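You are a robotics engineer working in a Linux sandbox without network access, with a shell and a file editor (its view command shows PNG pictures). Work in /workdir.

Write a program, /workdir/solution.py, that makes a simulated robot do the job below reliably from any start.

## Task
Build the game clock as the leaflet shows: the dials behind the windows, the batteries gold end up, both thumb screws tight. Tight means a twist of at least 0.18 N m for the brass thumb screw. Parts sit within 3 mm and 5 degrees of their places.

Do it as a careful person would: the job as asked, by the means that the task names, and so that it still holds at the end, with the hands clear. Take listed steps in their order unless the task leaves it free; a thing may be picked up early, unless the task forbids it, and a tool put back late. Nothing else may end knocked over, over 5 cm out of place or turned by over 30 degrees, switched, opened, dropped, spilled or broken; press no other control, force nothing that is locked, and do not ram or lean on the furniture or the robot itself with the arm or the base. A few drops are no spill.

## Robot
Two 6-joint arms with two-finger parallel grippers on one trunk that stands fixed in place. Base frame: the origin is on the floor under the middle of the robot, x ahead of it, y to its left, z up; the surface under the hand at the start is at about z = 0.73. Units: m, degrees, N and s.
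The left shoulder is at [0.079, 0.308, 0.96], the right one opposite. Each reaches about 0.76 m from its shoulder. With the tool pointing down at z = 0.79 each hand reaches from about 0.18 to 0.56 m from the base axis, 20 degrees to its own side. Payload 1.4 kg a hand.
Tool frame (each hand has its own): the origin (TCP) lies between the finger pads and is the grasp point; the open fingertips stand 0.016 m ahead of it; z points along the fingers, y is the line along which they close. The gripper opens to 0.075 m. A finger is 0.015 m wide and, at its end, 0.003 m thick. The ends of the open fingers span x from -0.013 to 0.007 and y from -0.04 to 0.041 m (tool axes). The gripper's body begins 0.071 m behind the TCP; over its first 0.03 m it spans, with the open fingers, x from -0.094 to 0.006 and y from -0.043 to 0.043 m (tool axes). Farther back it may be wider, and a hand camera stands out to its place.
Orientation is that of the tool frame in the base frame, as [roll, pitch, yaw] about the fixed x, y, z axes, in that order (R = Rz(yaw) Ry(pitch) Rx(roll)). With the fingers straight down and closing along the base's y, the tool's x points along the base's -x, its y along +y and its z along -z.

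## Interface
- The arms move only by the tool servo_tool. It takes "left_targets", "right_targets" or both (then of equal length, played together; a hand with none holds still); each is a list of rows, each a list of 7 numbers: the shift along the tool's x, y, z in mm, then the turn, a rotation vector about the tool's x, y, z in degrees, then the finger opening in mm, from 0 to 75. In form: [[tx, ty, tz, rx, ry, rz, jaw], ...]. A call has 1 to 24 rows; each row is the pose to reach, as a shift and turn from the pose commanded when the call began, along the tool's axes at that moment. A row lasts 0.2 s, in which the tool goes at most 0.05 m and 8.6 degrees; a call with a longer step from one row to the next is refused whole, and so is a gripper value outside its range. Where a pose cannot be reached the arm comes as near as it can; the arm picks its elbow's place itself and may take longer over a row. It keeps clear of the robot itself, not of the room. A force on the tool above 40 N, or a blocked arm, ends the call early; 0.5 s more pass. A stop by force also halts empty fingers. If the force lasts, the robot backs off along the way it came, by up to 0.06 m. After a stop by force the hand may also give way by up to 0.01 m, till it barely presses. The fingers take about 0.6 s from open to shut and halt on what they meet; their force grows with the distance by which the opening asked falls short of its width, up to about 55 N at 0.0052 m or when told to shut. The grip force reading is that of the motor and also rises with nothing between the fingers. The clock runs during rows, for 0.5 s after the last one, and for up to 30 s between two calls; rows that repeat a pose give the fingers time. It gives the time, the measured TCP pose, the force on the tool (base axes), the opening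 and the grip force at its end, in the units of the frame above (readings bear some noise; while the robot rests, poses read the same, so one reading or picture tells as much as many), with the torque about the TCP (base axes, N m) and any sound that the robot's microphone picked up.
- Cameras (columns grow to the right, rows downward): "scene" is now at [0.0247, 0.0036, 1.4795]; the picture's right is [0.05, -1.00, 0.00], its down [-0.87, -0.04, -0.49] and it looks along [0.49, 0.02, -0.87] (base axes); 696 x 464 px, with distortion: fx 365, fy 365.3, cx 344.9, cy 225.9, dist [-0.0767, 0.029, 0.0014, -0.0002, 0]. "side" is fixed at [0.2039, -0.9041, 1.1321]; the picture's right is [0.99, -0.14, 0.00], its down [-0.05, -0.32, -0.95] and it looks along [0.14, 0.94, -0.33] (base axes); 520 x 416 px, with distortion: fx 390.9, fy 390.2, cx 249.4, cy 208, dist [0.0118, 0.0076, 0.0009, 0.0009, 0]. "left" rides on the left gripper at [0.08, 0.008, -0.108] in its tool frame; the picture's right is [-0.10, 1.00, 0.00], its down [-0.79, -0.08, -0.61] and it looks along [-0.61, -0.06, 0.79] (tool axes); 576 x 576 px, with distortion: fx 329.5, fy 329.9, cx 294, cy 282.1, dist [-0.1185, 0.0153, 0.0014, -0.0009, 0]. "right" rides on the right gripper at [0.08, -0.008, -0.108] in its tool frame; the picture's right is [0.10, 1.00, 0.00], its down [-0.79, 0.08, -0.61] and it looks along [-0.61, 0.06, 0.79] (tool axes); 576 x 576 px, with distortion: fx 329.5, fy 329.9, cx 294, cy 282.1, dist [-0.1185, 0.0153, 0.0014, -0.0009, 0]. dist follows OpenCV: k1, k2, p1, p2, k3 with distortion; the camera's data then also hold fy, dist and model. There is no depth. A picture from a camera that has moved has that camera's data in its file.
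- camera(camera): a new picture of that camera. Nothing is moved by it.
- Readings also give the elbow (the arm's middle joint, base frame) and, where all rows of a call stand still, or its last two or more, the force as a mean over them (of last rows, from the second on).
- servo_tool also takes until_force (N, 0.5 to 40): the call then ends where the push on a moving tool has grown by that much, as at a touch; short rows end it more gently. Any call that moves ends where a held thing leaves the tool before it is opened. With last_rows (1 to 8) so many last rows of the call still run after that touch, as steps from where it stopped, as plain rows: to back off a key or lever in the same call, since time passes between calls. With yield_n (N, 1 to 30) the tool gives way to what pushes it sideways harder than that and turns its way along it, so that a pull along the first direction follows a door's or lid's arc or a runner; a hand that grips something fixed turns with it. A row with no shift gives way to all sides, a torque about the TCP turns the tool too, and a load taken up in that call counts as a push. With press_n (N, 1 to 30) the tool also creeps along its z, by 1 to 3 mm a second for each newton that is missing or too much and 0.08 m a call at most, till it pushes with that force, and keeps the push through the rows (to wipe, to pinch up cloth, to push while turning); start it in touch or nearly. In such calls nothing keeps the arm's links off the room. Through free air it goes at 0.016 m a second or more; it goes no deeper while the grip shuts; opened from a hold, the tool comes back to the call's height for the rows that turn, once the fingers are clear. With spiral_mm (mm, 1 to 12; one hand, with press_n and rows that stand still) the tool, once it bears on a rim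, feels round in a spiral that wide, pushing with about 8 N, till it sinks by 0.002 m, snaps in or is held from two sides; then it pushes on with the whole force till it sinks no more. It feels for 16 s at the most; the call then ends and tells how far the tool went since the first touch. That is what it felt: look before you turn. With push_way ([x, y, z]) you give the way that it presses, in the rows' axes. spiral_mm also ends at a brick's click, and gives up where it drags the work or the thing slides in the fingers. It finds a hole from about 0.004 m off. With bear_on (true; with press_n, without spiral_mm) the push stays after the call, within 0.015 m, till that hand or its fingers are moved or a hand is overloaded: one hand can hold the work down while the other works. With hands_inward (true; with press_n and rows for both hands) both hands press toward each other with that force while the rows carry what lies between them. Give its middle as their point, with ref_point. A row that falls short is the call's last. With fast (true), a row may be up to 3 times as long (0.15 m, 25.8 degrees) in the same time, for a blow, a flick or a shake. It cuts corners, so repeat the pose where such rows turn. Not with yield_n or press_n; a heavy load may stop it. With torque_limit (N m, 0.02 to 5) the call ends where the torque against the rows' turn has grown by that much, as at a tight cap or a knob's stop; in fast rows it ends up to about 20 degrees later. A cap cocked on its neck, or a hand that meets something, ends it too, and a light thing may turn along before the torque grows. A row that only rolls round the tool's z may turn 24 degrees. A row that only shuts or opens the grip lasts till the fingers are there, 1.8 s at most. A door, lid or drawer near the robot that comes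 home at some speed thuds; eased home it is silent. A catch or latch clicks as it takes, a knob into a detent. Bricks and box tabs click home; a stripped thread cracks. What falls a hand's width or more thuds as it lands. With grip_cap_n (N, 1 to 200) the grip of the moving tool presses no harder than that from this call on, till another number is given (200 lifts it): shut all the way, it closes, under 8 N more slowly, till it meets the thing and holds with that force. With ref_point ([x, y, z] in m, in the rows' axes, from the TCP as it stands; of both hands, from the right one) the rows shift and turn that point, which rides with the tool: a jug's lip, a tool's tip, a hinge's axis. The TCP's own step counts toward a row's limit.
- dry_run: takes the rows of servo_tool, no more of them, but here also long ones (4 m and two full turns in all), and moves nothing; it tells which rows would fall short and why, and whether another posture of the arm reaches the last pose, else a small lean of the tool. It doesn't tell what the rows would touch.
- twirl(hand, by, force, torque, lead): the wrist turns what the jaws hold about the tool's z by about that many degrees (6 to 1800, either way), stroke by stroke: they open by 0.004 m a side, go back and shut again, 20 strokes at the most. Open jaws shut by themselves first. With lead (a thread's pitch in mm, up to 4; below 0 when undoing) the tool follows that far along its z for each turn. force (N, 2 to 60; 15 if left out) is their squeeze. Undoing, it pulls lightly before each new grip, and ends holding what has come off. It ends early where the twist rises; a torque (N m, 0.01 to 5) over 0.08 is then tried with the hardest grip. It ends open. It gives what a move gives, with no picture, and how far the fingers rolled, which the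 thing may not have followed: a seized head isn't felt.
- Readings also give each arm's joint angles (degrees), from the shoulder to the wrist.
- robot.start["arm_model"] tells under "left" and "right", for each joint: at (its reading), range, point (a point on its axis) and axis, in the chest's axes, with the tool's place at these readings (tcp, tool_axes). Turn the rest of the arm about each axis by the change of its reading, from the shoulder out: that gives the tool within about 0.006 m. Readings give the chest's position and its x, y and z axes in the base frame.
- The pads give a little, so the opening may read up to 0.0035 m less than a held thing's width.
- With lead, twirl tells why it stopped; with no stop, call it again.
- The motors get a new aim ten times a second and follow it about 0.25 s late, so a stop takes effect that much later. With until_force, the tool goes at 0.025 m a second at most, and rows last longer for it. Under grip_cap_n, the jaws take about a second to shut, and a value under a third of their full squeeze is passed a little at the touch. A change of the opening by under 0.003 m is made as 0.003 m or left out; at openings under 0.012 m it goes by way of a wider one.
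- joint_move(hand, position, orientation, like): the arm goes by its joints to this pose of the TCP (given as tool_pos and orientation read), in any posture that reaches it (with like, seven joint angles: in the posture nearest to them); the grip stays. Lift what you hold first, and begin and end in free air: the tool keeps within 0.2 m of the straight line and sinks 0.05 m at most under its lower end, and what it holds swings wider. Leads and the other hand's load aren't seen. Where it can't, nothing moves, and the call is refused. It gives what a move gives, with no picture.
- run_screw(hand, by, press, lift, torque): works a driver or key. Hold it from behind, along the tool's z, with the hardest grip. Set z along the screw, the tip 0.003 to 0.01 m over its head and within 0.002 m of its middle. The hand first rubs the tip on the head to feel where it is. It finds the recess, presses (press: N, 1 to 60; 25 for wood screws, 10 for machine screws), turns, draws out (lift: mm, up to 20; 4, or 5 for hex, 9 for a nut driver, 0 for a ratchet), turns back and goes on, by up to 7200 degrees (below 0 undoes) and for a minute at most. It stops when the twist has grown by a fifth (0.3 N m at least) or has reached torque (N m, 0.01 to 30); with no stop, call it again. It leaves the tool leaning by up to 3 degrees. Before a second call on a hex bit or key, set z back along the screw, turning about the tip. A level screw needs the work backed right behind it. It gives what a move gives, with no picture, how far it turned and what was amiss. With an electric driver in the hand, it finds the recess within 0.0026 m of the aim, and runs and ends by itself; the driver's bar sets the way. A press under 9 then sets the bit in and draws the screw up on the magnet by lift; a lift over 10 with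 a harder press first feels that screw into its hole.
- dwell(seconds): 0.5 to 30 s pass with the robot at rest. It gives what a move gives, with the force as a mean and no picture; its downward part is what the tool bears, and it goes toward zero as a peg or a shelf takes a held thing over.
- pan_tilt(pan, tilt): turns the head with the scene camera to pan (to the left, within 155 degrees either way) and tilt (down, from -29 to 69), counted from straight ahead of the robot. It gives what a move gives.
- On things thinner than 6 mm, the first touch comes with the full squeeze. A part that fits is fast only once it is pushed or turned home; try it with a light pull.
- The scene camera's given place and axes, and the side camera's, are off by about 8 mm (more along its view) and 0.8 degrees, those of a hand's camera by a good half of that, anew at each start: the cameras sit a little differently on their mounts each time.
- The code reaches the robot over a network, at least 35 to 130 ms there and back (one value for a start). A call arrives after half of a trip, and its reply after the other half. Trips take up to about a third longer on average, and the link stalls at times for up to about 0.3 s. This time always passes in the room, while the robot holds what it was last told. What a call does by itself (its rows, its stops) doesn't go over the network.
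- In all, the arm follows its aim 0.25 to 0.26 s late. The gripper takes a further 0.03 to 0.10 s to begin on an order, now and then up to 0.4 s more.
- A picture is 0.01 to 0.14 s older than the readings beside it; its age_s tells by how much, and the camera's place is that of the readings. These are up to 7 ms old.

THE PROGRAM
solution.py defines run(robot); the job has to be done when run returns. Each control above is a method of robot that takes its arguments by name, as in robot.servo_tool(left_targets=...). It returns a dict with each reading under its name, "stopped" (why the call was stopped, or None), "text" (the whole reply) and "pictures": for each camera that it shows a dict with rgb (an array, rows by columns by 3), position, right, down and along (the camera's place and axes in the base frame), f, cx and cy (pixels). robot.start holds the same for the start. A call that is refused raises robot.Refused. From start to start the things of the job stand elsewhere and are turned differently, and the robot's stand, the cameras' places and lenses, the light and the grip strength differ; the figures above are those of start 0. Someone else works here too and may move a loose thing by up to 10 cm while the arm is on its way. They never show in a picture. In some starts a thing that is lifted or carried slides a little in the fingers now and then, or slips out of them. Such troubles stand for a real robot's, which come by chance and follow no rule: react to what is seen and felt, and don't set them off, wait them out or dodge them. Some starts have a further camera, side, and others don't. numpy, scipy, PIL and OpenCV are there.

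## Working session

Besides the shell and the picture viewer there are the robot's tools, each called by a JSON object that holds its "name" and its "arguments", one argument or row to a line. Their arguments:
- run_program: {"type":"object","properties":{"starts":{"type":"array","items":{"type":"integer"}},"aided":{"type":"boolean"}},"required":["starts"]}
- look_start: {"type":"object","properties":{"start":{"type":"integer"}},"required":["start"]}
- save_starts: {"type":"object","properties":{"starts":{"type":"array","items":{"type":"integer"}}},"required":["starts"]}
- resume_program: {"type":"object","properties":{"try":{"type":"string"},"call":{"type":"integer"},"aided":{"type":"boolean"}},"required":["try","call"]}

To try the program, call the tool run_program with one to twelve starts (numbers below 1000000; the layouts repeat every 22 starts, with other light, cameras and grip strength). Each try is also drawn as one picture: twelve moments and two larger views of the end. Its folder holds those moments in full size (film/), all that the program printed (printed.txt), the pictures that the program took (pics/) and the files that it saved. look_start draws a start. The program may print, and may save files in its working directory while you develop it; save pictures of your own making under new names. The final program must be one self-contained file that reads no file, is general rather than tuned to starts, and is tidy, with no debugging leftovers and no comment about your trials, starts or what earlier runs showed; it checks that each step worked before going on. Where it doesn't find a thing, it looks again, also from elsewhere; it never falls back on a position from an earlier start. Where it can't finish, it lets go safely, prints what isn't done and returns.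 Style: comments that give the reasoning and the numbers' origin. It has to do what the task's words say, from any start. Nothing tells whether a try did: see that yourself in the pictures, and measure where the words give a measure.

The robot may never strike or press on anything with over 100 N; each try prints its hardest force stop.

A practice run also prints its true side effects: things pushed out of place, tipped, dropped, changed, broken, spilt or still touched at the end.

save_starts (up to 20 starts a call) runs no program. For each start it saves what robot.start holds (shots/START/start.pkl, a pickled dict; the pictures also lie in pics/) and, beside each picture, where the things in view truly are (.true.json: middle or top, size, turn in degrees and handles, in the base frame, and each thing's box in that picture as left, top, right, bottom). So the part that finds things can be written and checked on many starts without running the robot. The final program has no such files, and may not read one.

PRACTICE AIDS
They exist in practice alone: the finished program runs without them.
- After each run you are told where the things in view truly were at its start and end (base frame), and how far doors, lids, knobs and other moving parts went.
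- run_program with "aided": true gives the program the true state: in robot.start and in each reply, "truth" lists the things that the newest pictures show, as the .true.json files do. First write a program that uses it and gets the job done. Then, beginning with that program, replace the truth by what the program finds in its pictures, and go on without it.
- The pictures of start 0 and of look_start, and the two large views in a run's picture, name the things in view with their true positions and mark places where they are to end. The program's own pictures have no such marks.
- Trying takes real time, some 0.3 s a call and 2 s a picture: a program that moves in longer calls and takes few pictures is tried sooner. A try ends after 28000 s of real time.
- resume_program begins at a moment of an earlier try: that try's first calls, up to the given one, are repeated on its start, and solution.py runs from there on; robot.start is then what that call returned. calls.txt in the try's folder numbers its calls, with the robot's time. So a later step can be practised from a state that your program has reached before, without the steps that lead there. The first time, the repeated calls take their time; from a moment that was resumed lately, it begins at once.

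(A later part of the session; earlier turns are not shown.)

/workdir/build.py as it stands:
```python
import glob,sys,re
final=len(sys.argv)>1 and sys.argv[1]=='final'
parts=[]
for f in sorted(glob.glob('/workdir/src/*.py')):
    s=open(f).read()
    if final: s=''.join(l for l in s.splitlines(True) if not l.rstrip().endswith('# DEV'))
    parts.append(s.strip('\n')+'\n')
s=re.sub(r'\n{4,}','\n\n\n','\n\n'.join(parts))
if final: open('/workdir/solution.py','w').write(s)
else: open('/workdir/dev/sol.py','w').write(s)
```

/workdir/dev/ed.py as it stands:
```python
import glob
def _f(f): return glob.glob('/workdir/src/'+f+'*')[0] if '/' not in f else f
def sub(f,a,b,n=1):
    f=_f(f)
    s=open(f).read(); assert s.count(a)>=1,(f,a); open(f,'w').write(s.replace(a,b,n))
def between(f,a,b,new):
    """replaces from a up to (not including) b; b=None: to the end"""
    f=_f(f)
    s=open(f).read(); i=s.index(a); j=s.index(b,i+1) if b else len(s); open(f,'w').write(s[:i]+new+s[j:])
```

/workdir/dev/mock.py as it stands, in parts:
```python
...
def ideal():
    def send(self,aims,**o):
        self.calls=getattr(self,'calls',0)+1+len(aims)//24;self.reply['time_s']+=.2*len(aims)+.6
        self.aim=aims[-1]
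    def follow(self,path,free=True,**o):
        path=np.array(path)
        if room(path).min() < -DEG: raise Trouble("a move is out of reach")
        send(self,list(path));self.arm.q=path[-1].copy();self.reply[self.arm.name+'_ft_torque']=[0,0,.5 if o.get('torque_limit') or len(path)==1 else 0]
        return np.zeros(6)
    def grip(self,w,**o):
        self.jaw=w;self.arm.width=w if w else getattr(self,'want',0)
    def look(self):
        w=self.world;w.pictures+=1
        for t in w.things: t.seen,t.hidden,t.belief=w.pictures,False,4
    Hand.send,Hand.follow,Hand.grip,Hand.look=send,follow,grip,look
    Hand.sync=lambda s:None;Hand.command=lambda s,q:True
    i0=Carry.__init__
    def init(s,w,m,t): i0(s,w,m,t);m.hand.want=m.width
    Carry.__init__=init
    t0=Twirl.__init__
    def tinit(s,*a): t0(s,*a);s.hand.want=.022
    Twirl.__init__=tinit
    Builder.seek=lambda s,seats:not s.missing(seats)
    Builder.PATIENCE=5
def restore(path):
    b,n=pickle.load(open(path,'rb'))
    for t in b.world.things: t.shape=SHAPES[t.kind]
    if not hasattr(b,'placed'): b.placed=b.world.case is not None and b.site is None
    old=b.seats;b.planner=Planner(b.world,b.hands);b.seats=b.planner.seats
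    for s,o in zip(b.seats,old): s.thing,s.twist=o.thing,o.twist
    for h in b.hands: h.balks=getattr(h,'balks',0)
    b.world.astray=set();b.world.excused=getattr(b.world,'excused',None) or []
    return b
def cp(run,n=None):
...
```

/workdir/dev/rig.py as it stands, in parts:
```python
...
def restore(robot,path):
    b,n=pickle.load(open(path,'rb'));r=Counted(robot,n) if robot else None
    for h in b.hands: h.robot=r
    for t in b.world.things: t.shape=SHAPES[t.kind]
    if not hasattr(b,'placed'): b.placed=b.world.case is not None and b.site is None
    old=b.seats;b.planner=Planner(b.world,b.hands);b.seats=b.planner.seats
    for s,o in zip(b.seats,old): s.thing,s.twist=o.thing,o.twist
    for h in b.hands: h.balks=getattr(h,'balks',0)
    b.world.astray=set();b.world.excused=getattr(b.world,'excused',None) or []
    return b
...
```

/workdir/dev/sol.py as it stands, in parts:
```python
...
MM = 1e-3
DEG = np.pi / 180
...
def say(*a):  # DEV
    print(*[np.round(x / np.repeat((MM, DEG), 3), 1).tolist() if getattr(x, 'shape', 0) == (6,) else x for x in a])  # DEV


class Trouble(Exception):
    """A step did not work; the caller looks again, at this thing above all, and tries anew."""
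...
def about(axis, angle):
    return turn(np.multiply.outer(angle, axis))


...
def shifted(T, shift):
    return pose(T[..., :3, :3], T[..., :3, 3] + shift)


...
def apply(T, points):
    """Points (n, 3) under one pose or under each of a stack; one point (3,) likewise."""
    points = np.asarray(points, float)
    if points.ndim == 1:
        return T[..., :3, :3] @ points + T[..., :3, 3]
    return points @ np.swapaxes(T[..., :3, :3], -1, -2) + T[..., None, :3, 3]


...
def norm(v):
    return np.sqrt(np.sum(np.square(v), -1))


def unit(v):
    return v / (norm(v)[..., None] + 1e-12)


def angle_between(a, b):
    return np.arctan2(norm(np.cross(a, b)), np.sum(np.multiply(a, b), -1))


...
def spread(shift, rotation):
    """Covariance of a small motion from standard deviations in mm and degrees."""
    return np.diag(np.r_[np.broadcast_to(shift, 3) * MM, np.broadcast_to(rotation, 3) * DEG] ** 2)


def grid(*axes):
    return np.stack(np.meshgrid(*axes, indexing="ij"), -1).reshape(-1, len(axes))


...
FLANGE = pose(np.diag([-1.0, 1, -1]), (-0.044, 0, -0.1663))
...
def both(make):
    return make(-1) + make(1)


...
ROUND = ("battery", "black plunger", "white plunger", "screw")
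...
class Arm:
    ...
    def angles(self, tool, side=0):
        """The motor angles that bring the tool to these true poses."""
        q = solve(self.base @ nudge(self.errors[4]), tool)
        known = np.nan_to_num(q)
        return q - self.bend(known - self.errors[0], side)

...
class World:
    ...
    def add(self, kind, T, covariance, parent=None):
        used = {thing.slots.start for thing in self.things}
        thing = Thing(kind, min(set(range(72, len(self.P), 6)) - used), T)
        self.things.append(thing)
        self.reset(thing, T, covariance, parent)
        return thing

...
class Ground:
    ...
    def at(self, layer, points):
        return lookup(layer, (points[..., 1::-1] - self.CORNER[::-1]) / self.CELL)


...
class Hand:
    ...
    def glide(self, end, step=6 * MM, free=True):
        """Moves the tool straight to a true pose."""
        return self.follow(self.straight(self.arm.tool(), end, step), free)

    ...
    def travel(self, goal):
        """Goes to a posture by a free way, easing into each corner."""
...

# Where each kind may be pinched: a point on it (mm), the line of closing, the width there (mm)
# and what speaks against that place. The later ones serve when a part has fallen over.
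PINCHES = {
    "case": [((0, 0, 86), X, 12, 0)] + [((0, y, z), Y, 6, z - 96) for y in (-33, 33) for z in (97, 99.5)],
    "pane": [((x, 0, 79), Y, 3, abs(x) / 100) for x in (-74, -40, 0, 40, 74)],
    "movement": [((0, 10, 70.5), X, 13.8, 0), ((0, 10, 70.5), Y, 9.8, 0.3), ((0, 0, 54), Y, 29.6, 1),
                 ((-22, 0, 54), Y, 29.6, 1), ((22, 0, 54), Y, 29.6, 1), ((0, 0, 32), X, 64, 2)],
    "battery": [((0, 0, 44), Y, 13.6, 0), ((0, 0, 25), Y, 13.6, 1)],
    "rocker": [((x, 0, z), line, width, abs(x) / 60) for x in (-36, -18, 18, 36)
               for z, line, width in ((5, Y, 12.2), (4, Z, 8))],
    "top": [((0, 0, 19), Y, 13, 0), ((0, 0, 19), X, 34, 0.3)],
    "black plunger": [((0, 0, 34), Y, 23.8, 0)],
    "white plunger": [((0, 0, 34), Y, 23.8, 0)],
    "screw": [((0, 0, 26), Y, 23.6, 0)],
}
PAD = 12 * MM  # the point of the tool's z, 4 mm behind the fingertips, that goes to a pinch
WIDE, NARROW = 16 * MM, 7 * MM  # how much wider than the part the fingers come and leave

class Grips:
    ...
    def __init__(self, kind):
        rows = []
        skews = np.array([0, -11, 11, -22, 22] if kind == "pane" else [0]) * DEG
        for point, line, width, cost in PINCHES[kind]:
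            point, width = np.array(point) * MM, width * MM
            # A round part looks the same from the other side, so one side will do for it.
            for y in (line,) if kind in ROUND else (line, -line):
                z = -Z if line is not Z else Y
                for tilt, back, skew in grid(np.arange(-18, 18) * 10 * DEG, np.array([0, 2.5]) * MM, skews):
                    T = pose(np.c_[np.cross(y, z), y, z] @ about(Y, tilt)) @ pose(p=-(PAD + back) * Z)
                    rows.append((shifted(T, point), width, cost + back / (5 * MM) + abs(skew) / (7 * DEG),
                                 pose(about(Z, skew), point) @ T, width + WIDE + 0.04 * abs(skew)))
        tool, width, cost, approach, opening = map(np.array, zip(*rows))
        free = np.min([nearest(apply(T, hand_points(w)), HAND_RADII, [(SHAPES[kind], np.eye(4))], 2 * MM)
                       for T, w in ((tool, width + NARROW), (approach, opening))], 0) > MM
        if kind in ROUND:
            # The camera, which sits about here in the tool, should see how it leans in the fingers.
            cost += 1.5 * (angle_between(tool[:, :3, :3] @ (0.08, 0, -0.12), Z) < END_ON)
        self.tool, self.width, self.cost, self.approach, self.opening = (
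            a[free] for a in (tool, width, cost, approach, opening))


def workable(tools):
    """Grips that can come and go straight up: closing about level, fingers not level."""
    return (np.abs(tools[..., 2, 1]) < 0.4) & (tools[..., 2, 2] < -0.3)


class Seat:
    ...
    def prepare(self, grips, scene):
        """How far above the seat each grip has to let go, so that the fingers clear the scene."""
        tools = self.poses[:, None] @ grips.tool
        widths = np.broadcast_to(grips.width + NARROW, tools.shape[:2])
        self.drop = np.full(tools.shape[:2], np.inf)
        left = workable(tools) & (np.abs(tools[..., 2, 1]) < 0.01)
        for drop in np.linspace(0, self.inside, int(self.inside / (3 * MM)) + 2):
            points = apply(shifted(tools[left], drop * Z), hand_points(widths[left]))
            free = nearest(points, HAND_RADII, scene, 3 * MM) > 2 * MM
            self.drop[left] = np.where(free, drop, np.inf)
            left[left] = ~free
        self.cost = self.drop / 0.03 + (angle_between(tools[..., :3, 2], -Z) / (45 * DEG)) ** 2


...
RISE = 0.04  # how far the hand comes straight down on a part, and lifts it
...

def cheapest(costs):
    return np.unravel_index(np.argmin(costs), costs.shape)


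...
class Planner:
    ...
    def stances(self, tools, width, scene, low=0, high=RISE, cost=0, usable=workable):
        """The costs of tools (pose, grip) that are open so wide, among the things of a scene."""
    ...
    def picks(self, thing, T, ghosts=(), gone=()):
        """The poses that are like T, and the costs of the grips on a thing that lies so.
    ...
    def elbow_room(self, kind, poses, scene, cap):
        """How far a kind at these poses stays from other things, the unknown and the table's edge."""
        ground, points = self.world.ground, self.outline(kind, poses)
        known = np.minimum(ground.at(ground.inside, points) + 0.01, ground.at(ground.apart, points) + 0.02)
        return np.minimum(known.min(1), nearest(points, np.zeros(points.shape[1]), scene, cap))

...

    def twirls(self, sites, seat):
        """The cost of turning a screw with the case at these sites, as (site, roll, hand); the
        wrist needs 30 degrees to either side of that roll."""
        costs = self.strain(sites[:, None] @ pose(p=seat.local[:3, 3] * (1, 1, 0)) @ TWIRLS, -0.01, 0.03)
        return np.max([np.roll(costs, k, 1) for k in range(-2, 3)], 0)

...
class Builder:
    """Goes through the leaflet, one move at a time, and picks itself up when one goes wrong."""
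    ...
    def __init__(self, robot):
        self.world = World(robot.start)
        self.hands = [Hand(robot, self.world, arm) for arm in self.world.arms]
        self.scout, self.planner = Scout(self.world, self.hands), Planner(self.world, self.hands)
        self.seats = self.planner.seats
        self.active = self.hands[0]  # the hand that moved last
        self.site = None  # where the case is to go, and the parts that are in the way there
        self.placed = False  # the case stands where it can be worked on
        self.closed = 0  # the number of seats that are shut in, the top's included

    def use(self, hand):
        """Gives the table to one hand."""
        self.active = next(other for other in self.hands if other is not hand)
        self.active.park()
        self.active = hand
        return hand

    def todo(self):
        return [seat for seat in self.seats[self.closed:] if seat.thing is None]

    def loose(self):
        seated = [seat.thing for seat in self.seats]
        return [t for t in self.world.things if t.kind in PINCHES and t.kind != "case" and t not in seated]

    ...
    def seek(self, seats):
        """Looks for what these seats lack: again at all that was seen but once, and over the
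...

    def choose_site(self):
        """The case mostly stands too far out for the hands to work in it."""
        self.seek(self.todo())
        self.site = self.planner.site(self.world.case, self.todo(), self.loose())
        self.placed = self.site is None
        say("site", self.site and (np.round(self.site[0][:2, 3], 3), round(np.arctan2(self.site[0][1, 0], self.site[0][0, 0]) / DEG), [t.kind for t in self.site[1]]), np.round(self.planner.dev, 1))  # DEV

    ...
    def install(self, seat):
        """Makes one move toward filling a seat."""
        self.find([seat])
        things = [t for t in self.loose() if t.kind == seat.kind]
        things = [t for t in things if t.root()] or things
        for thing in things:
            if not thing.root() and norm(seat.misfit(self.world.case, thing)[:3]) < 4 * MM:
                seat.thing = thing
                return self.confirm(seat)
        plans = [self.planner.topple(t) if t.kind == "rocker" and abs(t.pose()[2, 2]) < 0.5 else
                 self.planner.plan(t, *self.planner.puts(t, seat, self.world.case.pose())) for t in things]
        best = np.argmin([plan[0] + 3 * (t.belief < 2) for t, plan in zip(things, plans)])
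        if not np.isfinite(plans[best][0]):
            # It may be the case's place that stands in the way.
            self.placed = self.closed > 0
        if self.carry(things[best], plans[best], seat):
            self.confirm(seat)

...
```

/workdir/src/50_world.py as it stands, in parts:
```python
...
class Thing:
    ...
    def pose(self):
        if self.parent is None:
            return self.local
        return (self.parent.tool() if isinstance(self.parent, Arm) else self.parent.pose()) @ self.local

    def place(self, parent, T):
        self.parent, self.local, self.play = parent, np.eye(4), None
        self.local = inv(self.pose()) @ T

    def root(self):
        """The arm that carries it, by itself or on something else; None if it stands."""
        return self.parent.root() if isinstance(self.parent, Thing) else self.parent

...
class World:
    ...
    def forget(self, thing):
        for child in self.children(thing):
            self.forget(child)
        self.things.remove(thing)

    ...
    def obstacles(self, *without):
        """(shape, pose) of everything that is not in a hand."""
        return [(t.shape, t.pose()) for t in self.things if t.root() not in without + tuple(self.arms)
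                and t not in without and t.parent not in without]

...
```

View /workdir/v/lay.png

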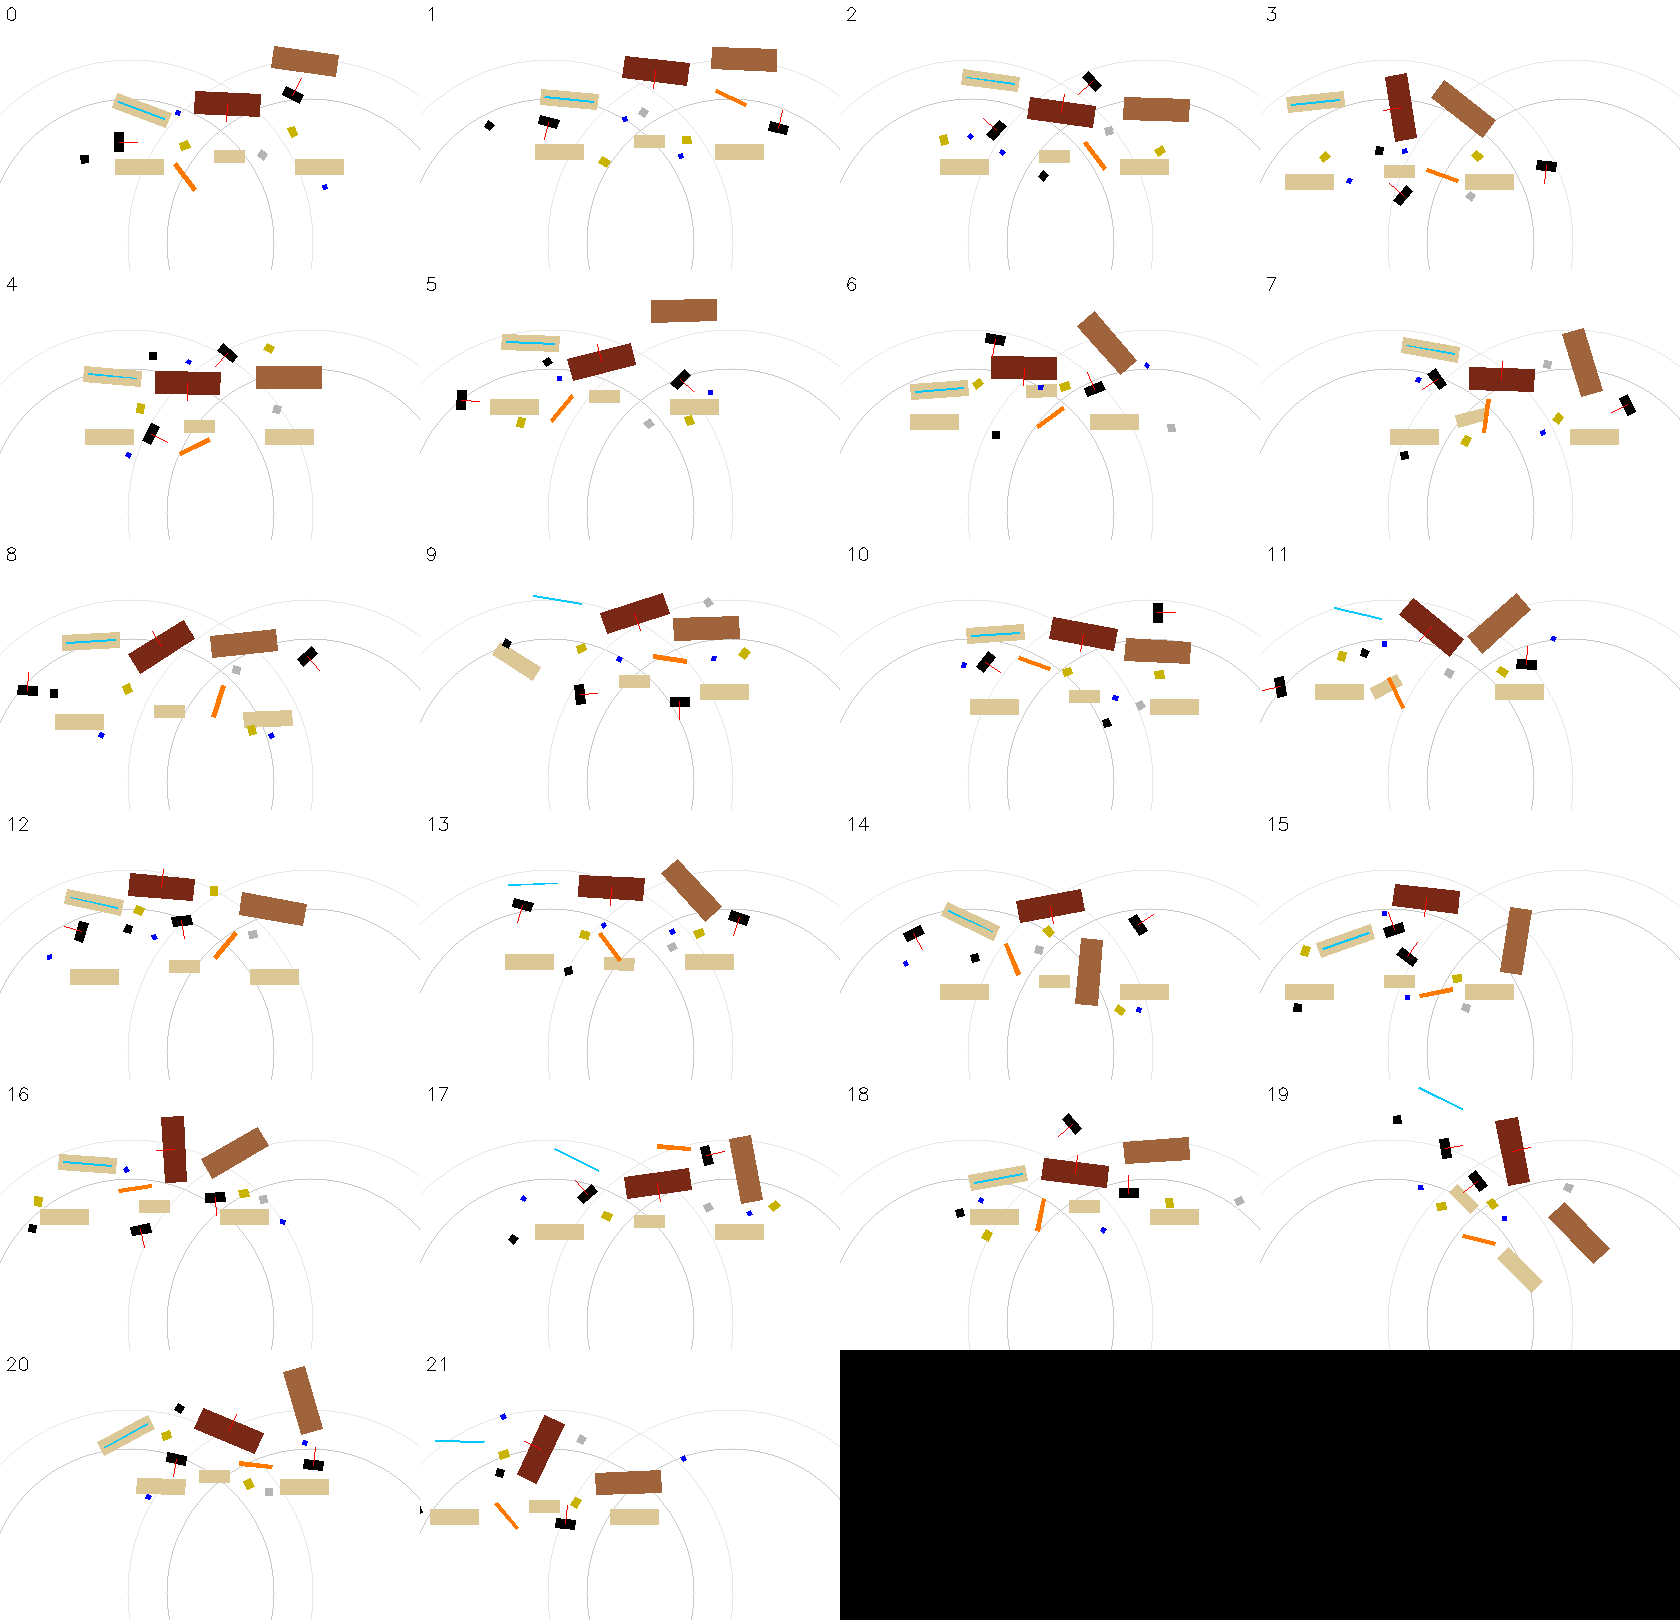

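```bash
cd /workdir/dev; cat ../src/20_kinematics.py; python - <<'E'
from ed import *
between('70','# Where each kind may be pinched','PAD = ','''# Where each kind may be pinched: a point on it (mm), the line of closing, the width there (mm)
# and what speaks against that place. The later ones serve when a part has fallen over.
ROUGH = 5  # such a pinch is only good for fetching a part from a tight corner or from far out
PINCHES = {
    "case": [((0, 0, 86), X, 12, 0)] + [((0, y, z), Y, 6, z - 96) for y in (-33, 33) for z in (97, 99.5)],
    "pane": [((x, 0, 79), Y, 3, abs(x) / 100) for x in (-74, -40, 0, 40, 74)],
    "movement": [((0, 10, 70.5), X, 13.8, 0), ((0, 10, 70.5), Y, 9.8, 0.3), ((0, 0, 54), Y, 29.6, 1),
                 ((-22, 0, 54), Y, 29.6, 1), ((22, 0, 54), Y, 29.6, 1), ((0, 0, 32), X, 64, 2)],
    "battery": [((0, 0, 44), Y, 13.6, 0), ((0, 0, 25), Y, 13.6, 1)],
    "rocker": [((x, 0, z), line, width, abs(x) / 60) for x in (-36, -18, 18, 36)
               for z, line, width in ((5, Y, 12.2), (4, Z, 8))],
    "top": [((0, 0, 19), Y, 13, 0), ((0, 0, 19), X, 34, 0.3)] + both(lambda s: [((s * 43, 0, 20.5), X, 16.2, ROUGH)]),
    "black plunger": [((0, 0, 34), Y, 23.8, 0), ((0, -10, 32.7), Z, 11.5, ROUGH)],
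    "white plunger": [((0, 0, 34), Y, 23.8, 0), ((0, -10, 32.7), Z, 11.5, ROUGH)],
    "screw": [((0, 0, 26), Y, 23.6, 0), ((0, -12, 26), Z, 10, ROUGH)],
}
''')
sub('70','for y in (line,) if kind in ROUND else (line, -line):','for y in (line,) if kind in ROUND and line is Y else (line, -line):')
sub('70','left = workable(tools) & (np.abs(tools[..., 2, 1]) < 0.01)','left = workable(tools) & (np.abs(tools[..., 2, 1]) < 0.01) & (grips.cost < ROUGH)')
E
cd ..; python build.py; cd dev;  python why.py 033_start18:452 screw | tail -9; python why.py 033_start14:473 screw | tail -9;  python why.py 032_start8:568 screw; python why.py 032_start5:338 top
```

```text
# ----------------------------------------------------------------------------- kinematics
# The chain of robot.start["arm_model"], restated with zero angles where the upper arm stands
# upright, the forearm level and the fingers point down.

UPPER_ARM, FOREARM, WRIST_DROP = 0.264, np.array([0.245, 0, 0.06]), 0.074
JOINTS = (((0, 0, 0), Z), ((0.02, 0, 0), Y), (UPPER_ARM * Z, Y), (FOREARM, Y),
          (-WRIST_DROP * Z, X), ((0, 0, 0), Z))
FLANGE = pose(np.diag([-1.0, 1, -1]), (-0.044, 0, -0.1663))
LOW = np.array([-148, -88, -88, -178, -88, -118]) * DEG
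HIGH = np.array([173, 118, 85, -2, 88, 118]) * DEG


def chain(base, q):
    """The frames of the six joints and of the tool, for joint angles (..., 6)."""
    frames = [base]
    for j, (offset, axis) in enumerate(JOINTS):
        frames.append(frames[-1] @ pose(about(axis, q[..., j]), offset))
    return frames[1:] + [frames[-1] @ FLANGE]


def solve(base, tool):
    """Joint angles (elbow up) for tool poses; NaN where the arm is too short."""
    wrist = inv(base) @ tool @ inv(FLANGE)
    p = wrist[..., :3, 3]
    q1 = np.arctan2(p[..., 1], p[..., 0])
    R = about(Z, -q1) @ wrist[..., :3, :3]
    pitch = np.arctan2(R[..., 0, 2], R[..., 2, 2])
    out = np.hypot(p[..., 0], p[..., 1]) - JOINTS[1][0][0] + WRIST_DROP * np.sin(pitch)
    up = p[..., 2] + WRIST_DROP * np.cos(pitch)
    fore = norm(FOREARM)
    cosine = (out ** 2 + up ** 2 - UPPER_ARM ** 2 - fore ** 2) / (2 * UPPER_ARM * fore)
    bend = np.arccos(np.where(np.abs(cosine) <= 1, cosine, np.nan))
    q2 = np.arctan2(out, up) - np.arctan2(fore * np.sin(bend), UPPER_ARM + fore * np.cos(bend))
    q3 = bend - np.arctan2(FOREARM[0], FOREARM[2])
    return np.stack([q1, q2, q3, pitch - q2 - q3, -np.arcsin(np.clip(R[..., 1, 2], -1, 1)),
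                     np.arctan2(R[..., 1, 0], R[..., 1, 1])], -1)


def jacobian(frames):
    """Motion of the tool per joint, as (velocity of the base origin, spin) in base axes."""
    axes = np.stack([F[..., :3, :3] @ axis for F, (_, axis) in zip(frames, JOINTS)], -2)
    points = np.stack([F[..., :3, 3] for F in frames[:6]], -2)
    return np.swapaxes(np.concatenate([np.cross(points, axes), axes], -1), -1, -2)


def levers(frames, point, force):
    """The torque on each joint of a force that acts at a point."""
    return np.einsum("...ij,...i->...j", jacobian(frames),
                     np.concatenate([np.broadcast_to(force, point.shape), np.cross(point, force)], -1))


def room(q):
    """How far the joints are from their limits; the elbow's limit is the stretched arm."""
    stretch = q[..., 2] + np.arctan2(FOREARM[0], FOREARM[2])
    least = np.minimum(np.minimum(q - LOW, HIGH - q).min(-1), stretch - 12 * DEG)
    return np.nan_to_num(least, nan=-1.0)
   right tilt 70 close.z 0.00 base 12.0 {}
   right tilt 0 close.z 0.00 base 12.0 {}
   right tilt 60 close.z 0.00 base 12.0 {}
holder [ 429. -368.  741.] [-0.03  1.   -0.  ]
screw [ 467. -354.  739.] axis [-0.04  0.9   0.43] workable 168 reach [  0 124]
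   right tilt 15 close.z 0.23 base 8.7 {'holder5': np.float64(-6.2)}
   right tilt 15 close.z -0.23 base 8.8 {'holder5': np.float64(-6.3)}
   right tilt 14 close.z 0.23 base 9.1 {'holder5': np.float64(-6.3)}
   right tilt 14 close.z -0.23 base 9.0 {'holder5': np.float64(-6.3)}
screw [ 191. -197.  738.] axis [ 0.46 -0.77  0.44] workable 168 reach [ 4 60]
   left tilt 22 close.z -0.23 base -18.9 {'holder6': np.float64(2.3), 'closed case8': np.float64(0.7)}
   left tilt 22 close.z -0.23 base -19.1 {'holder6': np.float64(0.9), 'closed case8': np.float64(0.4)}
   left tilt 30 close.z -0.23 base -30.3 {'holder6': np.float64(3.1), 'closed case8': np.float64(-0.6)}
   left tilt 30 close.z -0.23 base -30.3 {'holder6': np.float64(3.1), 'closed case8': np.float64(-0.6)}
   right tilt 35 close.z 0.23 base 3.3 {'holder6': np.float64(-0.1)}
   right tilt 26 close.z 0.23 base -0.1 {'holder6': np.float64(-0.1), 'closed case8': np.float64(3.5)}
   right tilt 14 close.z -0.23 base 5.7 {'holder6': np.float64(-0.5)}
   right tilt 35 close.z 0.23 base 5.3 {'holder6': np.float64(-0.9)}
holder [254. 469. 741.] [-0.01 -1.   -0.  ]
screw [222. -38. 847.] axis [0.01 0.01 1.  ] workable 720 reach [305 329]
   left tilt 11 close.z -0.00 base 12.0 {}
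   left tilt 21 close.z -0.00 base 12.0 {}
   left tilt 9 close.z -0.01 base 12.0 {}
   left tilt 31 close.z -0.01 base 12.0 {}
   right tilt 11 close.z 0.01 base 12.0 {}
   right tilt 10 close.z 0.01 base 12.0 {}
   right tilt 20 close.z 0.01 base 12.0 {}
   right tilt 30 close.z 0.01 base 12.0 {}
screw [ 220. -107.  738.] axis [-0.21 -0.87  0.44] workable 168 reach [30 37]
   left tilt 15 close.z -0.23 base 8.6 {'holder8': np.float64(-9.4)}
   left tilt 39 close.z -0.23 base 3.9 {'screw3': np.float64(1.9), 'closed case5': np.float64(-8.7), 'holder8': np.float64(-9.9)}
   left tilt 30 close.z -0.23 base 6.6 {'closed case5': np.float64(-4.1), 'holder8': np.float64(-10.0)}
   left tilt 6 close.z -0.00 base -6.0 {'screw3': np.float64(-6.3), 'closed case5': np.float64(-1.1), 'black plunger6': np.float64(-0.9), 'holder8': np.float64(-10.1)}
   right tilt 24 close.z 0.00 base 1.0 {'closed case5': np.float64(1.5), 'holder8': np.float64(-9.5)}
   right tilt 35 close.z 0.23 base -4.8 {'holder8': np.float64(-9.8)}
   right tilt 18 close.z 0.23 base 5.6 {'screw3': np.float64(-6.7), 'closed case5': np.float64(-7.4), 'holder8': np.float64(-10.0)}
   right tilt 35 close.z 0.23 base -4.7 {'holder8': np.float64(-10.2)}
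holder [ 258. -161.  741.] [ 0.05 -1.   -0.  ]
holder [ 416. -159.  741.] [-0.06  1.   -0.  ]
holder [379. 440. 741.] [-0.06  1.    0.  ]
top [ 734. -106.  744.] axis [-0. -0.  1.] workable 268 reach [ 0 10]
   right tilt 50 close.z 0.00 base 12.0 {}
   right tilt 50 close.z 0.00 base 12.0 {}
   right tilt 60 close.z 0.00 base -15.7 {}
   right tilt 60 close.z 0.00 base -15.7 {}
```

```bash
cd /workdir/dev; python - <<'E'
from ed import *
sub('70','(np.abs(tools[..., 2, 1]) < 0.4)','(np.abs(tools[..., 2, 1]) < 0.48)')
E
cd ..; python build.py; cd dev;  python why.py 033_start18:452 screw | tail -5; python why.py 033_start14:473 screw | tail -9;  python why.py 032_start8:568 screw | tail -12; python mock.py 033_start18:452 033_start14:473 032_start8:568 032_start5:338 | cut -c1-150
```

```text
screw [ 467. -354.  739.] axis [-0.04  0.9   0.43] workable 512 reach [  0 248]
   right tilt 26 close.z 0.43 base 12.0 {}
   right tilt 26 close.z 0.43 base 12.0 {}
   right tilt 27 close.z 0.43 base 12.0 {}
   right tilt 26 close.z 0.43 base 12.0 {}
screw [ 191. -197.  738.] axis [ 0.46 -0.77  0.44] workable 520 reach [ 99 153]
   left tilt 22 close.z -0.23 base -18.9 {'holder6': np.float64(2.3), 'closed case8': np.float64(0.7)}
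   left tilt 22 close.z -0.23 base -19.1 {'holder6': np.float64(0.9), 'closed case8': np.float64(0.4)}
   left tilt 33 close.z -0.45 base -0.2 {'holder6': np.float64(-1.6), 'closed case8': np.float64(-22.2)}
   left tilt 33 close.z -0.45 base 1.9 {'holder6': np.float64(-1.7), 'closed case8': np.float64(-22.3)}
   right tilt 35 close.z 0.23 base 3.3 {'holder6': np.float64(-0.1)}
   right tilt 26 close.z 0.23 base -0.1 {'holder6': np.float64(-0.1), 'closed case8': np.float64(3.5)}
   right tilt 14 close.z -0.23 base 5.7 {'holder6': np.float64(-0.5)}
   right tilt 35 close.z 0.23 base 5.3 {'holder6': np.float64(-0.9)}
   right tilt 20 close.z 0.01 base 12.0 {}
   right tilt 30 close.z 0.01 base 12.0 {}
screw [ 220. -107.  738.] axis [-0.21 -0.87  0.44] workable 520 reach [ 88 134]
   left tilt 36 close.z -0.44 base 12.0 {'closed case5': np.float64(1.5), 'holder8': np.float64(-4.0)}
   left tilt 33 close.z -0.44 base 12.0 {'closed case5': np.float64(-0.4), 'holder8': np.float64(-4.3)}
   left tilt 30 close.z -0.44 base 2.9 {'closed case5': np.float64(-5.0), 'holder8': np.float64(-5.1)}
   left tilt 36 close.z -0.44 base 12.0 {'holder8': np.float64(-5.7)}
   right tilt 36 close.z -0.44 base 12.0 {'closed case5': np.float64(1.5), 'holder8': np.float64(-4.0)}
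   right tilt 33 close.z -0.44 base 12.0 {'closed case5': np.float64(-0.4), 'holder8': np.float64(-4.3)}
   right tilt 30 close.z -0.44 base 2.9 {'closed case5': np.float64(-5.0), 'holder8': np.float64(-5.1)}
   right tilt 36 close.z -0.44 base 12.0 {'holder8': np.float64(-5.7)}
holder [ 258. -161.  741.] [ 0.05 -1.   -0.  ]
##### 033_start18 ['MISS battery', 'MISS battery', 'MISS black plunger', 'MISS case', 'MISS movement', 'MISS movement', 'MISS pane', 'MISS rocker', 'M
screw right cost 12.2 None tilt 26/38 skew 0 t 797.5
screw right cost 0.5 20 tilt 36/30 skew 0 t 819.8999999999999
twirl right tilt 0 stroke 150 t 843.6999999999998
twirl left tilt 0 stroke 150 t 785.4
The clock is built; its screws took 0.43 and 0.43 N m.
cpu 3
##### 033_start14 ['MISS battery', 'MISS battery', 'MISS black plunger', 'MISS case', 'MISS movement', 'MISS movement', 'MISS pane', 'MISS rocker', 'M
Trouble: there is no way to bring the screw to its place.
Trouble: there is no way to bring the screw to its place.
Trouble: there is no way to bring the screw to its place.
Trouble: there is no way to bring the screw to its place.
Trouble: there is no way to bring the screw to its place.
Giving up on the screw (part 11).
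Not done: the screw is not in; a screw is not tight
cpu 7
##### 032_start8 ['MISS battery', 'MISS battery', 'MISS black plunger', 'MISS case', 'MISS movement', 'MISS movement', 'MISS pane', 'MISS rocker', 'MI
Trouble: there is no way to bring the screw to its place.
Trouble: there is no way to bring the screw to its place.
Trouble: there is no way to bring the screw to its place.
Trouble: there is no way to bring the screw to its place.
Trouble: there is no way to bring the screw to its place.
Giving up on the screw (part 11).
Not done: the screw is not in; a screw is not tight
cpu 4
##### 032_start5 ['MISS battery', 'MISS battery', 'MISS black plunger', 'MISS case', 'MISS holder', 'MISS movement', 'MISS movement', 'MISS pane', 'MI
top right cost 10.3 None tilt 50/50 skew 0 t 144.6
top left cost 0.1 1 tilt 10/10 skew 0 t 641.2
black plunger left cost 0.3 17 tilt 10/10 skew 0 t 664.0000000000001
white plunger left cost 0.0 14 tilt 0/0 skew 0 t 688.4
screw left cost 2.6 1 tilt 46/20 skew 0 t 713.5999999999999
screw left cost 6.1 None tilt 29/24 skew 0 t 739.8
screw left cost 0.5 17 tilt 36/30 skew 0 t 766.3999999999999
twirl left tilt 0 stroke 150 t 789.1999999999999
twirl left tilt 10 stroke 150 t 810.5999999999998
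The clock is built; its screws took 0.43 and 0.43 N m.
cpu 6
```

```bash
cd /workdir/dev; python why.py 033_start14 screw battery movement top rocker case| tail -19;  python why.py 032_start8 screw battery movement top rocker case | tail -22; python mock.py 033_start14 032_start8 033_start16 | cut -c1-150
```

```text
screw [454.  41. 738.] axis [-0.33  0.86  0.39] workable 512 reach [156 144]
   left tilt 7 close.z -0.00 base 12.0 {}
   left tilt 3 close.z -0.00 base 12.0 {}
   left tilt 17 close.z -0.00 base 12.0 {}
   left tilt 41 close.z 0.39 base 12.0 {}
   right tilt 7 close.z -0.00 base 12.0 {}
   right tilt 3 close.z -0.00 base 12.0 {}
   right tilt 13 close.z -0.00 base 12.0 {}
   right tilt 30 close.z 0.39 base 12.0 {}
holder [ 252. -278.  741.] [-0.  1. -0.]
screw [ 192. -197.  738.] axis [ 0.41 -0.8   0.43] workable 512 reach [103 155]
   left tilt 55 close.z 0.43 base 9.1 {}
   left tilt 55 close.z 0.43 base 7.7 {}
   left tilt 55 close.z 0.43 base 7.3 {}
   left tilt 50 close.z 0.43 base 5.9 {}
   right tilt 15 close.z -0.23 base 1.8 {'holder11': np.float64(1.2)}
   right tilt 27 close.z 0.23 base 3.0 {'holder11': np.float64(0.6)}
   right tilt 27 close.z 0.23 base 2.2 {'holder11': np.float64(0.5)}
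   right tilt 36 close.z 0.23 base 4.0 {'holder11': np.float64(0.3)}
holder [255. 468. 741.] [-0.01 -1.   -0.  ]
screw [363. 306. 738.] axis [-0.   -0.91  0.41] workable 512 reach [294  26]
   left tilt 16 close.z 0.00 base 12.0 {}
   left tilt 26 close.z -0.41 base 12.0 {}
   left tilt 26 close.z -0.41 base 12.0 {}
   left tilt 34 close.z -0.41 base 12.0 {}
   right tilt 47 close.z -0.24 base 4.8 {}
   right tilt 47 close.z -0.24 base 3.1 {}
   right tilt 42 close.z -0.46 base 1.2 {}
   right tilt 49 close.z -0.46 base 0.5 {}
holder [ 258. -161.  741.] [ 0.04 -1.    0.  ]
screw [ 221. -108.  739.] axis [-0.31 -0.88  0.37] workable 516 reach [ 83 143]
   left tilt 26 close.z -0.37 base 0.6 {'holder8': np.float64(-2.1)}
   left tilt 29 close.z -0.37 base 12.0 {'holder8': np.float64(-2.9)}
   left tilt 33 close.z -0.37 base 12.0 {'holder8': np.float64(-4.1)}
   left tilt 26 close.z -0.37 base 5.6 {'holder8': np.float64(-4.5)}
   right tilt 33 close.z 0.37 base 10.3 {'holder8': np.float64(0.5)}
   right tilt 29 close.z 0.37 base 4.6 {'holder8': np.float64(-1.0)}
   right tilt 26 close.z -0.37 base 0.6 {'holder8': np.float64(-2.1)}
   right tilt 29 close.z -0.37 base 12.0 {'holder8': np.float64(-2.9)}
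##### 033_start14 ['rocker [-0.6  1.1  0.1] yaw 0.3 tilt 22.7 b4']
site (array([ 0.34, -0.1 ]), 165, ['top']) [105.5 105.5 133.6]
top right cost 4.0 None tilt 10/10 skew 0 t 126.1
case left cost 0.0 0 tilt 40/40 skew 0 t 107.4
pane left cost 1.1 0 tilt 20/20 skew 0 t 136.20000000000002
movement right cost 0.0 0 tilt 0/0 skew 0 t 155.1
movement left cost 0.1 0 tilt 10/10 skew 0 t 176.80000000000004
Trouble: there is no way to bring the rocker to its place.
site None [1082.9 1082.9 1082.9]
Trouble: there is no way to bring the rocker to its place.
site None [1082.9 1082.9 1082.9]
Trouble: there is no way to bring the rocker to its place.
site None [1082.9 1082.9 1082.9]
Trouble: there is no way to bring the rocker to its place.
site None [1082.9 1082.9 1082.9]
Trouble: there is no way to bring the rocker to its place.
Giving up on choosing its place.
Not done: the rocker is not in; the battery is not in; the battery is not in; the top is not in; the black plunger is not in; the white plunger is not
cpu 60
##### 032_start8 []
site (array([0.3 , 0.06]), 15, ['rocker']) [ 93.1  90.7 109.4]
rocker right cost 5.5 None tilt 0/0 skew 0 t 209.9
case left cost 0.0 0 tilt 50/50 skew 0 t 189.1
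pane left cost 0.8 0 tilt 1/0 skew 0 t 216.1
movement left cost 0.0 0 tilt 0/0 skew 0 t 252.3
movement right cost 0.2 0 tilt 10/10 skew 0 t 238.9
rocker right cost 0.6 0 tilt 0/0 skew 0 t 270.09999999999997
battery left cost 1.4 18 tilt 40/40 skew 0 t 294.1000000000001
battery left cost 2.4 14 tilt 20/20 skew 0 t 320.70000000000016
top right cost 0.1 0 tilt 10/10 skew 0 t 295.50000000000006
black plunger left cost 0.0 0 tilt 0/0 skew 0 t 349.50000000000017
white plunger left cost 0.0 0 tilt 0/0 skew 0 t 373.5000000000002
screw left cost 0.8 15 tilt 26/40 skew 0 t 393.9000000000002
Trouble: there is no way to bring the screw to its place.
Trouble: there is no way to bring the screw to its place.
Trouble: there is no way to bring the screw to its place.
Trouble: there is no way to bring the screw to its place.
Trouble: there is no way to bring the screw to its place.
Giving up on the screw (part 11).
Not done: the screw is not in; a screw is not tight
cpu 47
##### 033_start16 []
site (array([0.44, 0.36]), -135, ['movement']) [32.1 32.1 74.3]
movement left cost 4.1 None tilt 10/10 skew 0 t 100.8
case left cost 4.0 0 tilt 60/60 skew 0 t 121.99999999999999
pane left cost 1.7 1 tilt 40/40 skew 0 t 147.40000000000003
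movement left cost 0.0 0 tilt 10/10 skew 0 t 176.60000000000005
movement left cost 0.5 0 tilt 10/10 skew 0 t 208.40000000000006
rocker left cost 0.6 0 tilt 0/0 skew 0 t 240.00000000000009
battery left cost 0.5 6 tilt 20/20 skew 0 t 262.2000000000001
battery left cost 1.1 6 tilt 40/40 skew 0 t 285.60000000000014
top right cost 5.2 None tilt 40/40 skew 0 t 78.4
top left cost 0.1 0 tilt 10/10 skew 0 t 317.8000000000002
black plunger left cost 0.0 3 tilt 0/0 skew 0 t 339.40000000000026
white plunger left cost 0.5 13 tilt 30/30 skew 0 t 362.60000000000025
screw left cost 1.8 3 tilt 44/20 skew 0 t 387.40000000000026
screw left cost 3.9 3 tilt 17/50 skew 0 t 410.20000000000033
twirl left tilt 10 stroke 150 t 436.4000000000004
twirl left tilt 0 stroke 150 t 461.4000000000004
The clock is built; its screws took 0.43 and 0.43 N m.
cpu 21
```

```bash
cd /workdir/dev; python - <<'E'
from ed import *
sub('75','''    def twirls(self, sites, seat):''','''    def stuck(self, thing, gone=()):
        """Whether a part lies so that no grip can get at it. The pane can't be helped then."""
        return not (thing.root() or thing.kind == "pane" or
                    np.isfinite(self.picks(thing, thing.pose(), gone=gone)[1]).any())

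    def shove(self, thing):
        """How shut fingertips best push a stuck part out into the open, by 3 to 9 cm: the hand
        and the tool's first and last pose. None if there is no way."""
        ground, T, middle = self.world.ground, thing.pose(), thing.middle()
        scene, body = self.world.obstacles(thing), apply(T, thing.shape.body)
        ways, lengths = about(Z, np.arange(24) * 15 * DEG) @ X, np.arange(10) * 0.01
        shifts = ways[:, None] * lengths[:, None]
        free = self.elbow_room(thing.kind, shifted(T, shifts.reshape(-1, 3)), scene, 0.04).reshape(24, -1)
        ends = middle + shifts
        hopes = 100 * (0.04 - free) + 10 * lengths + 40 * np.maximum(ground.at(ground.reach, ends) - 0.5, 0)
        hopes += 40 * np.maximum(0.26 - ends[..., 0], 0)
        hopes[(lengths < 0.03) | (np.minimum.accumulate(free, 1) < min(free[0, 0], 5 * MM) - 2 * MM)] = np.inf
        best = np.inf, None
        for i in np.argsort(hopes.min(1)):
            if hopes[i].min() >= best[0]:
                break
            # The tips come down 12 mm behind the part, to 4.5 mm above what it lies on.
            tip = np.r_[middle[:2], body[:, 2].min() + 4.5 * MM] + ways[i] * ((body - middle) @ ways[i]).min()
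            steps = np.linspace(-0.012, lengths[hopes[i].argmin()] - 4 * MM, 4)
            tools = shifted(SHOVES, (tip + np.outer(steps, ways[i]))[:, None])
            costs = self.stances(tools[:1], 0, self.world.obstacles(), cost=2 + 2 * SHOVES[:, 2, 2])[0]
            costs = hopes[i].min() + costs + self.stances(tools[1:], 0, scene, cost=0 * costs.min(0).clip(0, 1)).max(0)
            h, g = cheapest(costs)
            if costs[h, g] < best[0]:
                best = costs[h, g], (self.hands[h], tools[0, g], tools[-1, g])
        return best[1]

    def twirls(self, sites, seat):''')
sub('75',', cost=0 * costs.min(0).clip(0, 1)).max(0)',').max(0)')
sub('75','''

def cheapest(costs):''','''# The hand with its fingertips at the origin: leaning every way by up to 40 degrees, at every roll.
SHOVES = np.array([pose(about(Z, way) @ about(Y, lean) @ about(Z, roll) @ FLANGE[:3, :3]) @ pose(p=-16 * MM * Z)
                   for way, lean, roll in grid(range(0, 360, 45), (8, 24, 40), range(0, 360, 30)) * DEG])


def cheapest(costs):''')
sub('85','''    def choose_site(self):
        """The case mostly stands too far out for the hands to work in it."""
        self.seek(self.todo())
''','''    def shove(self, thing):
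        """Pushes a stuck part elsewhere, where it has to be found anew. Tells if there is a way."""
        if not (plan := self.planner.shove(thing)):
            return False
        hand, start, end = plan
        say("shove", thing.kind, hand.arm.name, np.round(thing.middle() / MM), "by", np.round((end - start)[:3, 3] / MM), "tilt %.0f" % (angle_between(start[:3, 2], -Z) / DEG))  # DEV
        before = thing.middle()
        self.use(hand).grip(0)
        hand.travel(hand.arm.angles(shifted(start, RISE * Z)))
        hand.look()
        if thing not in self.world.things or norm(thing.middle() - before) > 8 * MM:
            raise Trouble(f"the {thing.kind} is not where it was", thing)
        start, end = shifted(np.array([start, end]), thing.middle() - before)
        hand.glide(start, 3 * MM, free=False)
        self.world.forget(thing)
        self.scout.forget(end[:3, 3], 0.12)
        hand.glide(end, 3 * MM, free=False)
        hand.glide(shifted(end, 0.15 * (start - end)[:3, 3] + RISE * Z), free=False)
        hand.look()
        return True

    def choose_site(self):
        """The case mostly stands too far out for the hands to work in it. Parts that are stuck
        for good are freed first, while there is still room round them."""
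        self.seek(self.todo())
        for thing in self.loose():
            if self.shoves and thing.belief > 1 and self.planner.stuck(thing, [self.world.case] + self.loose()):
                self.shoves -= 1
                if self.shove(thing):
                    return
''')
sub('85','''        self.closed = 0 ''','''        self.shoves = 4  # how often a part may still be shoved before its turn
        self.closed = 0 ''')
sub('85','''        if not np.isfinite(plans[best][0]):
''','''        if not np.isfinite(plans[best][0]):
            if any(self.planner.stuck(thing) and self.shove(thing) for thing in things):
                return
''')
for f in ('./mock.py','./rig.py'):
    sub(f,"b.world.astray=set();","b.shoves=getattr(b,'shoves',4);b.world.astray=set();")
sub('./mock.py',"    Builder.PATIENCE=5\n","""    Builder.PATIENCE=5
    s0=Builder.shove
    def shove(s,t):
        plan=s.planner.shove(t);T=t.pose();r=s0(s,t)
        if r:
            d=(plan[2]-plan[1])[:3,3];n=s.world.add(t.kind,shifted(T,d-unit(d)*.008),spread(1,1));n.belief=4
        else: print('no shove for',t.kind)
        return r
    Builder.shove=shove
""")
E
cd ..; python build.py; cd dev; python mock.py 033_start14:473 032_start8:568 032_start8 | cut -c1-150
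```

```text
##### 033_start14 ['MISS battery', 'MISS battery', 'MISS black plunger', 'MISS case', 'MISS movement', 'MISS movement', 'MISS pane', 'MISS rocker', 'M
shove screw right [ 191. -197.  738.] by [ 0. 38.  0.] tilt 24
screw right cost 2.8 20 tilt 19/50 skew 0 t 832.5
twirl right tilt 0 stroke 150 t 855.6999999999999
twirl right tilt 0 stroke 150 t 875.4999999999998
The clock is built; its screws took 0.43 and 0.43 N m.
cpu 6
##### 032_start8 ['MISS battery', 'MISS battery', 'MISS black plunger', 'MISS case', 'MISS movement', 'MISS movement', 'MISS pane', 'MISS rocker', 'MI
no shove for screw
Trouble: there is no way to bring the screw to its place.
no shove for screw
Trouble: there is no way to bring the screw to its place.
no shove for screw
Trouble: there is no way to bring the screw to its place.
no shove for screw
Trouble: there is no way to bring the screw to its place.
no shove for screw
Trouble: there is no way to bring the screw to its place.
Giving up on the screw (part 11).
Not done: the screw is not in; a screw is not tight
cpu 37
##### 032_start8 []
shove screw right [ 221. -108.  739.] by [  0. -38.   0.] tilt 8
shove screw right [ 221. -138.  739.] by [  0. -38.   0.] tilt 8
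shove screw right [ 221. -168.  739.] by [ -0. -98.   0.] tilt 8
site (array([0.3 , 0.04]), 30, ['rocker']) [16.8 15.1 34.3]
rocker right cost 5.5 None tilt 0/0 skew 0 t 247.69999999999996
case left cost 0.0 0 tilt 50/50 skew 0 t 189.1
pane left cost 0.8 0 tilt 1/0 skew 0 t 214.89999999999998
movement right cost 0.0 0 tilt 0/0 skew 0 t 276.9
movement left cost 0.0 0 tilt 0/0 skew 0 t 263.09999999999997
rocker right cost 0.6 0 tilt 0/0 skew 0 t 314.10000000000014
battery left cost 1.5 17 tilt 40/40 skew 0 t 301.7
battery left cost 2.4 14 tilt 20/20 skew 0 t 328.70000000000005
top right cost 0.1 0 tilt 10/10 skew 0 t 339.90000000000026
black plunger left cost 0.0 0 tilt 0/0 skew 0 t 357.5000000000001
white plunger left cost 0.0 0 tilt 0/0 skew 0 t 381.70000000000016
screw left cost 0.8 15 tilt 26/40 skew 0 t 401.90000000000015
screw right cost 3.2 18 tilt 16/60 skew 0 t 365.5000000000003
twirl right tilt 0 stroke 150 t 388.50000000000034
twirl left tilt 0 stroke 150 t 432.7000000000002
The clock is built; its screws took 0.43 and 0.43 N m.
cpu 68
```

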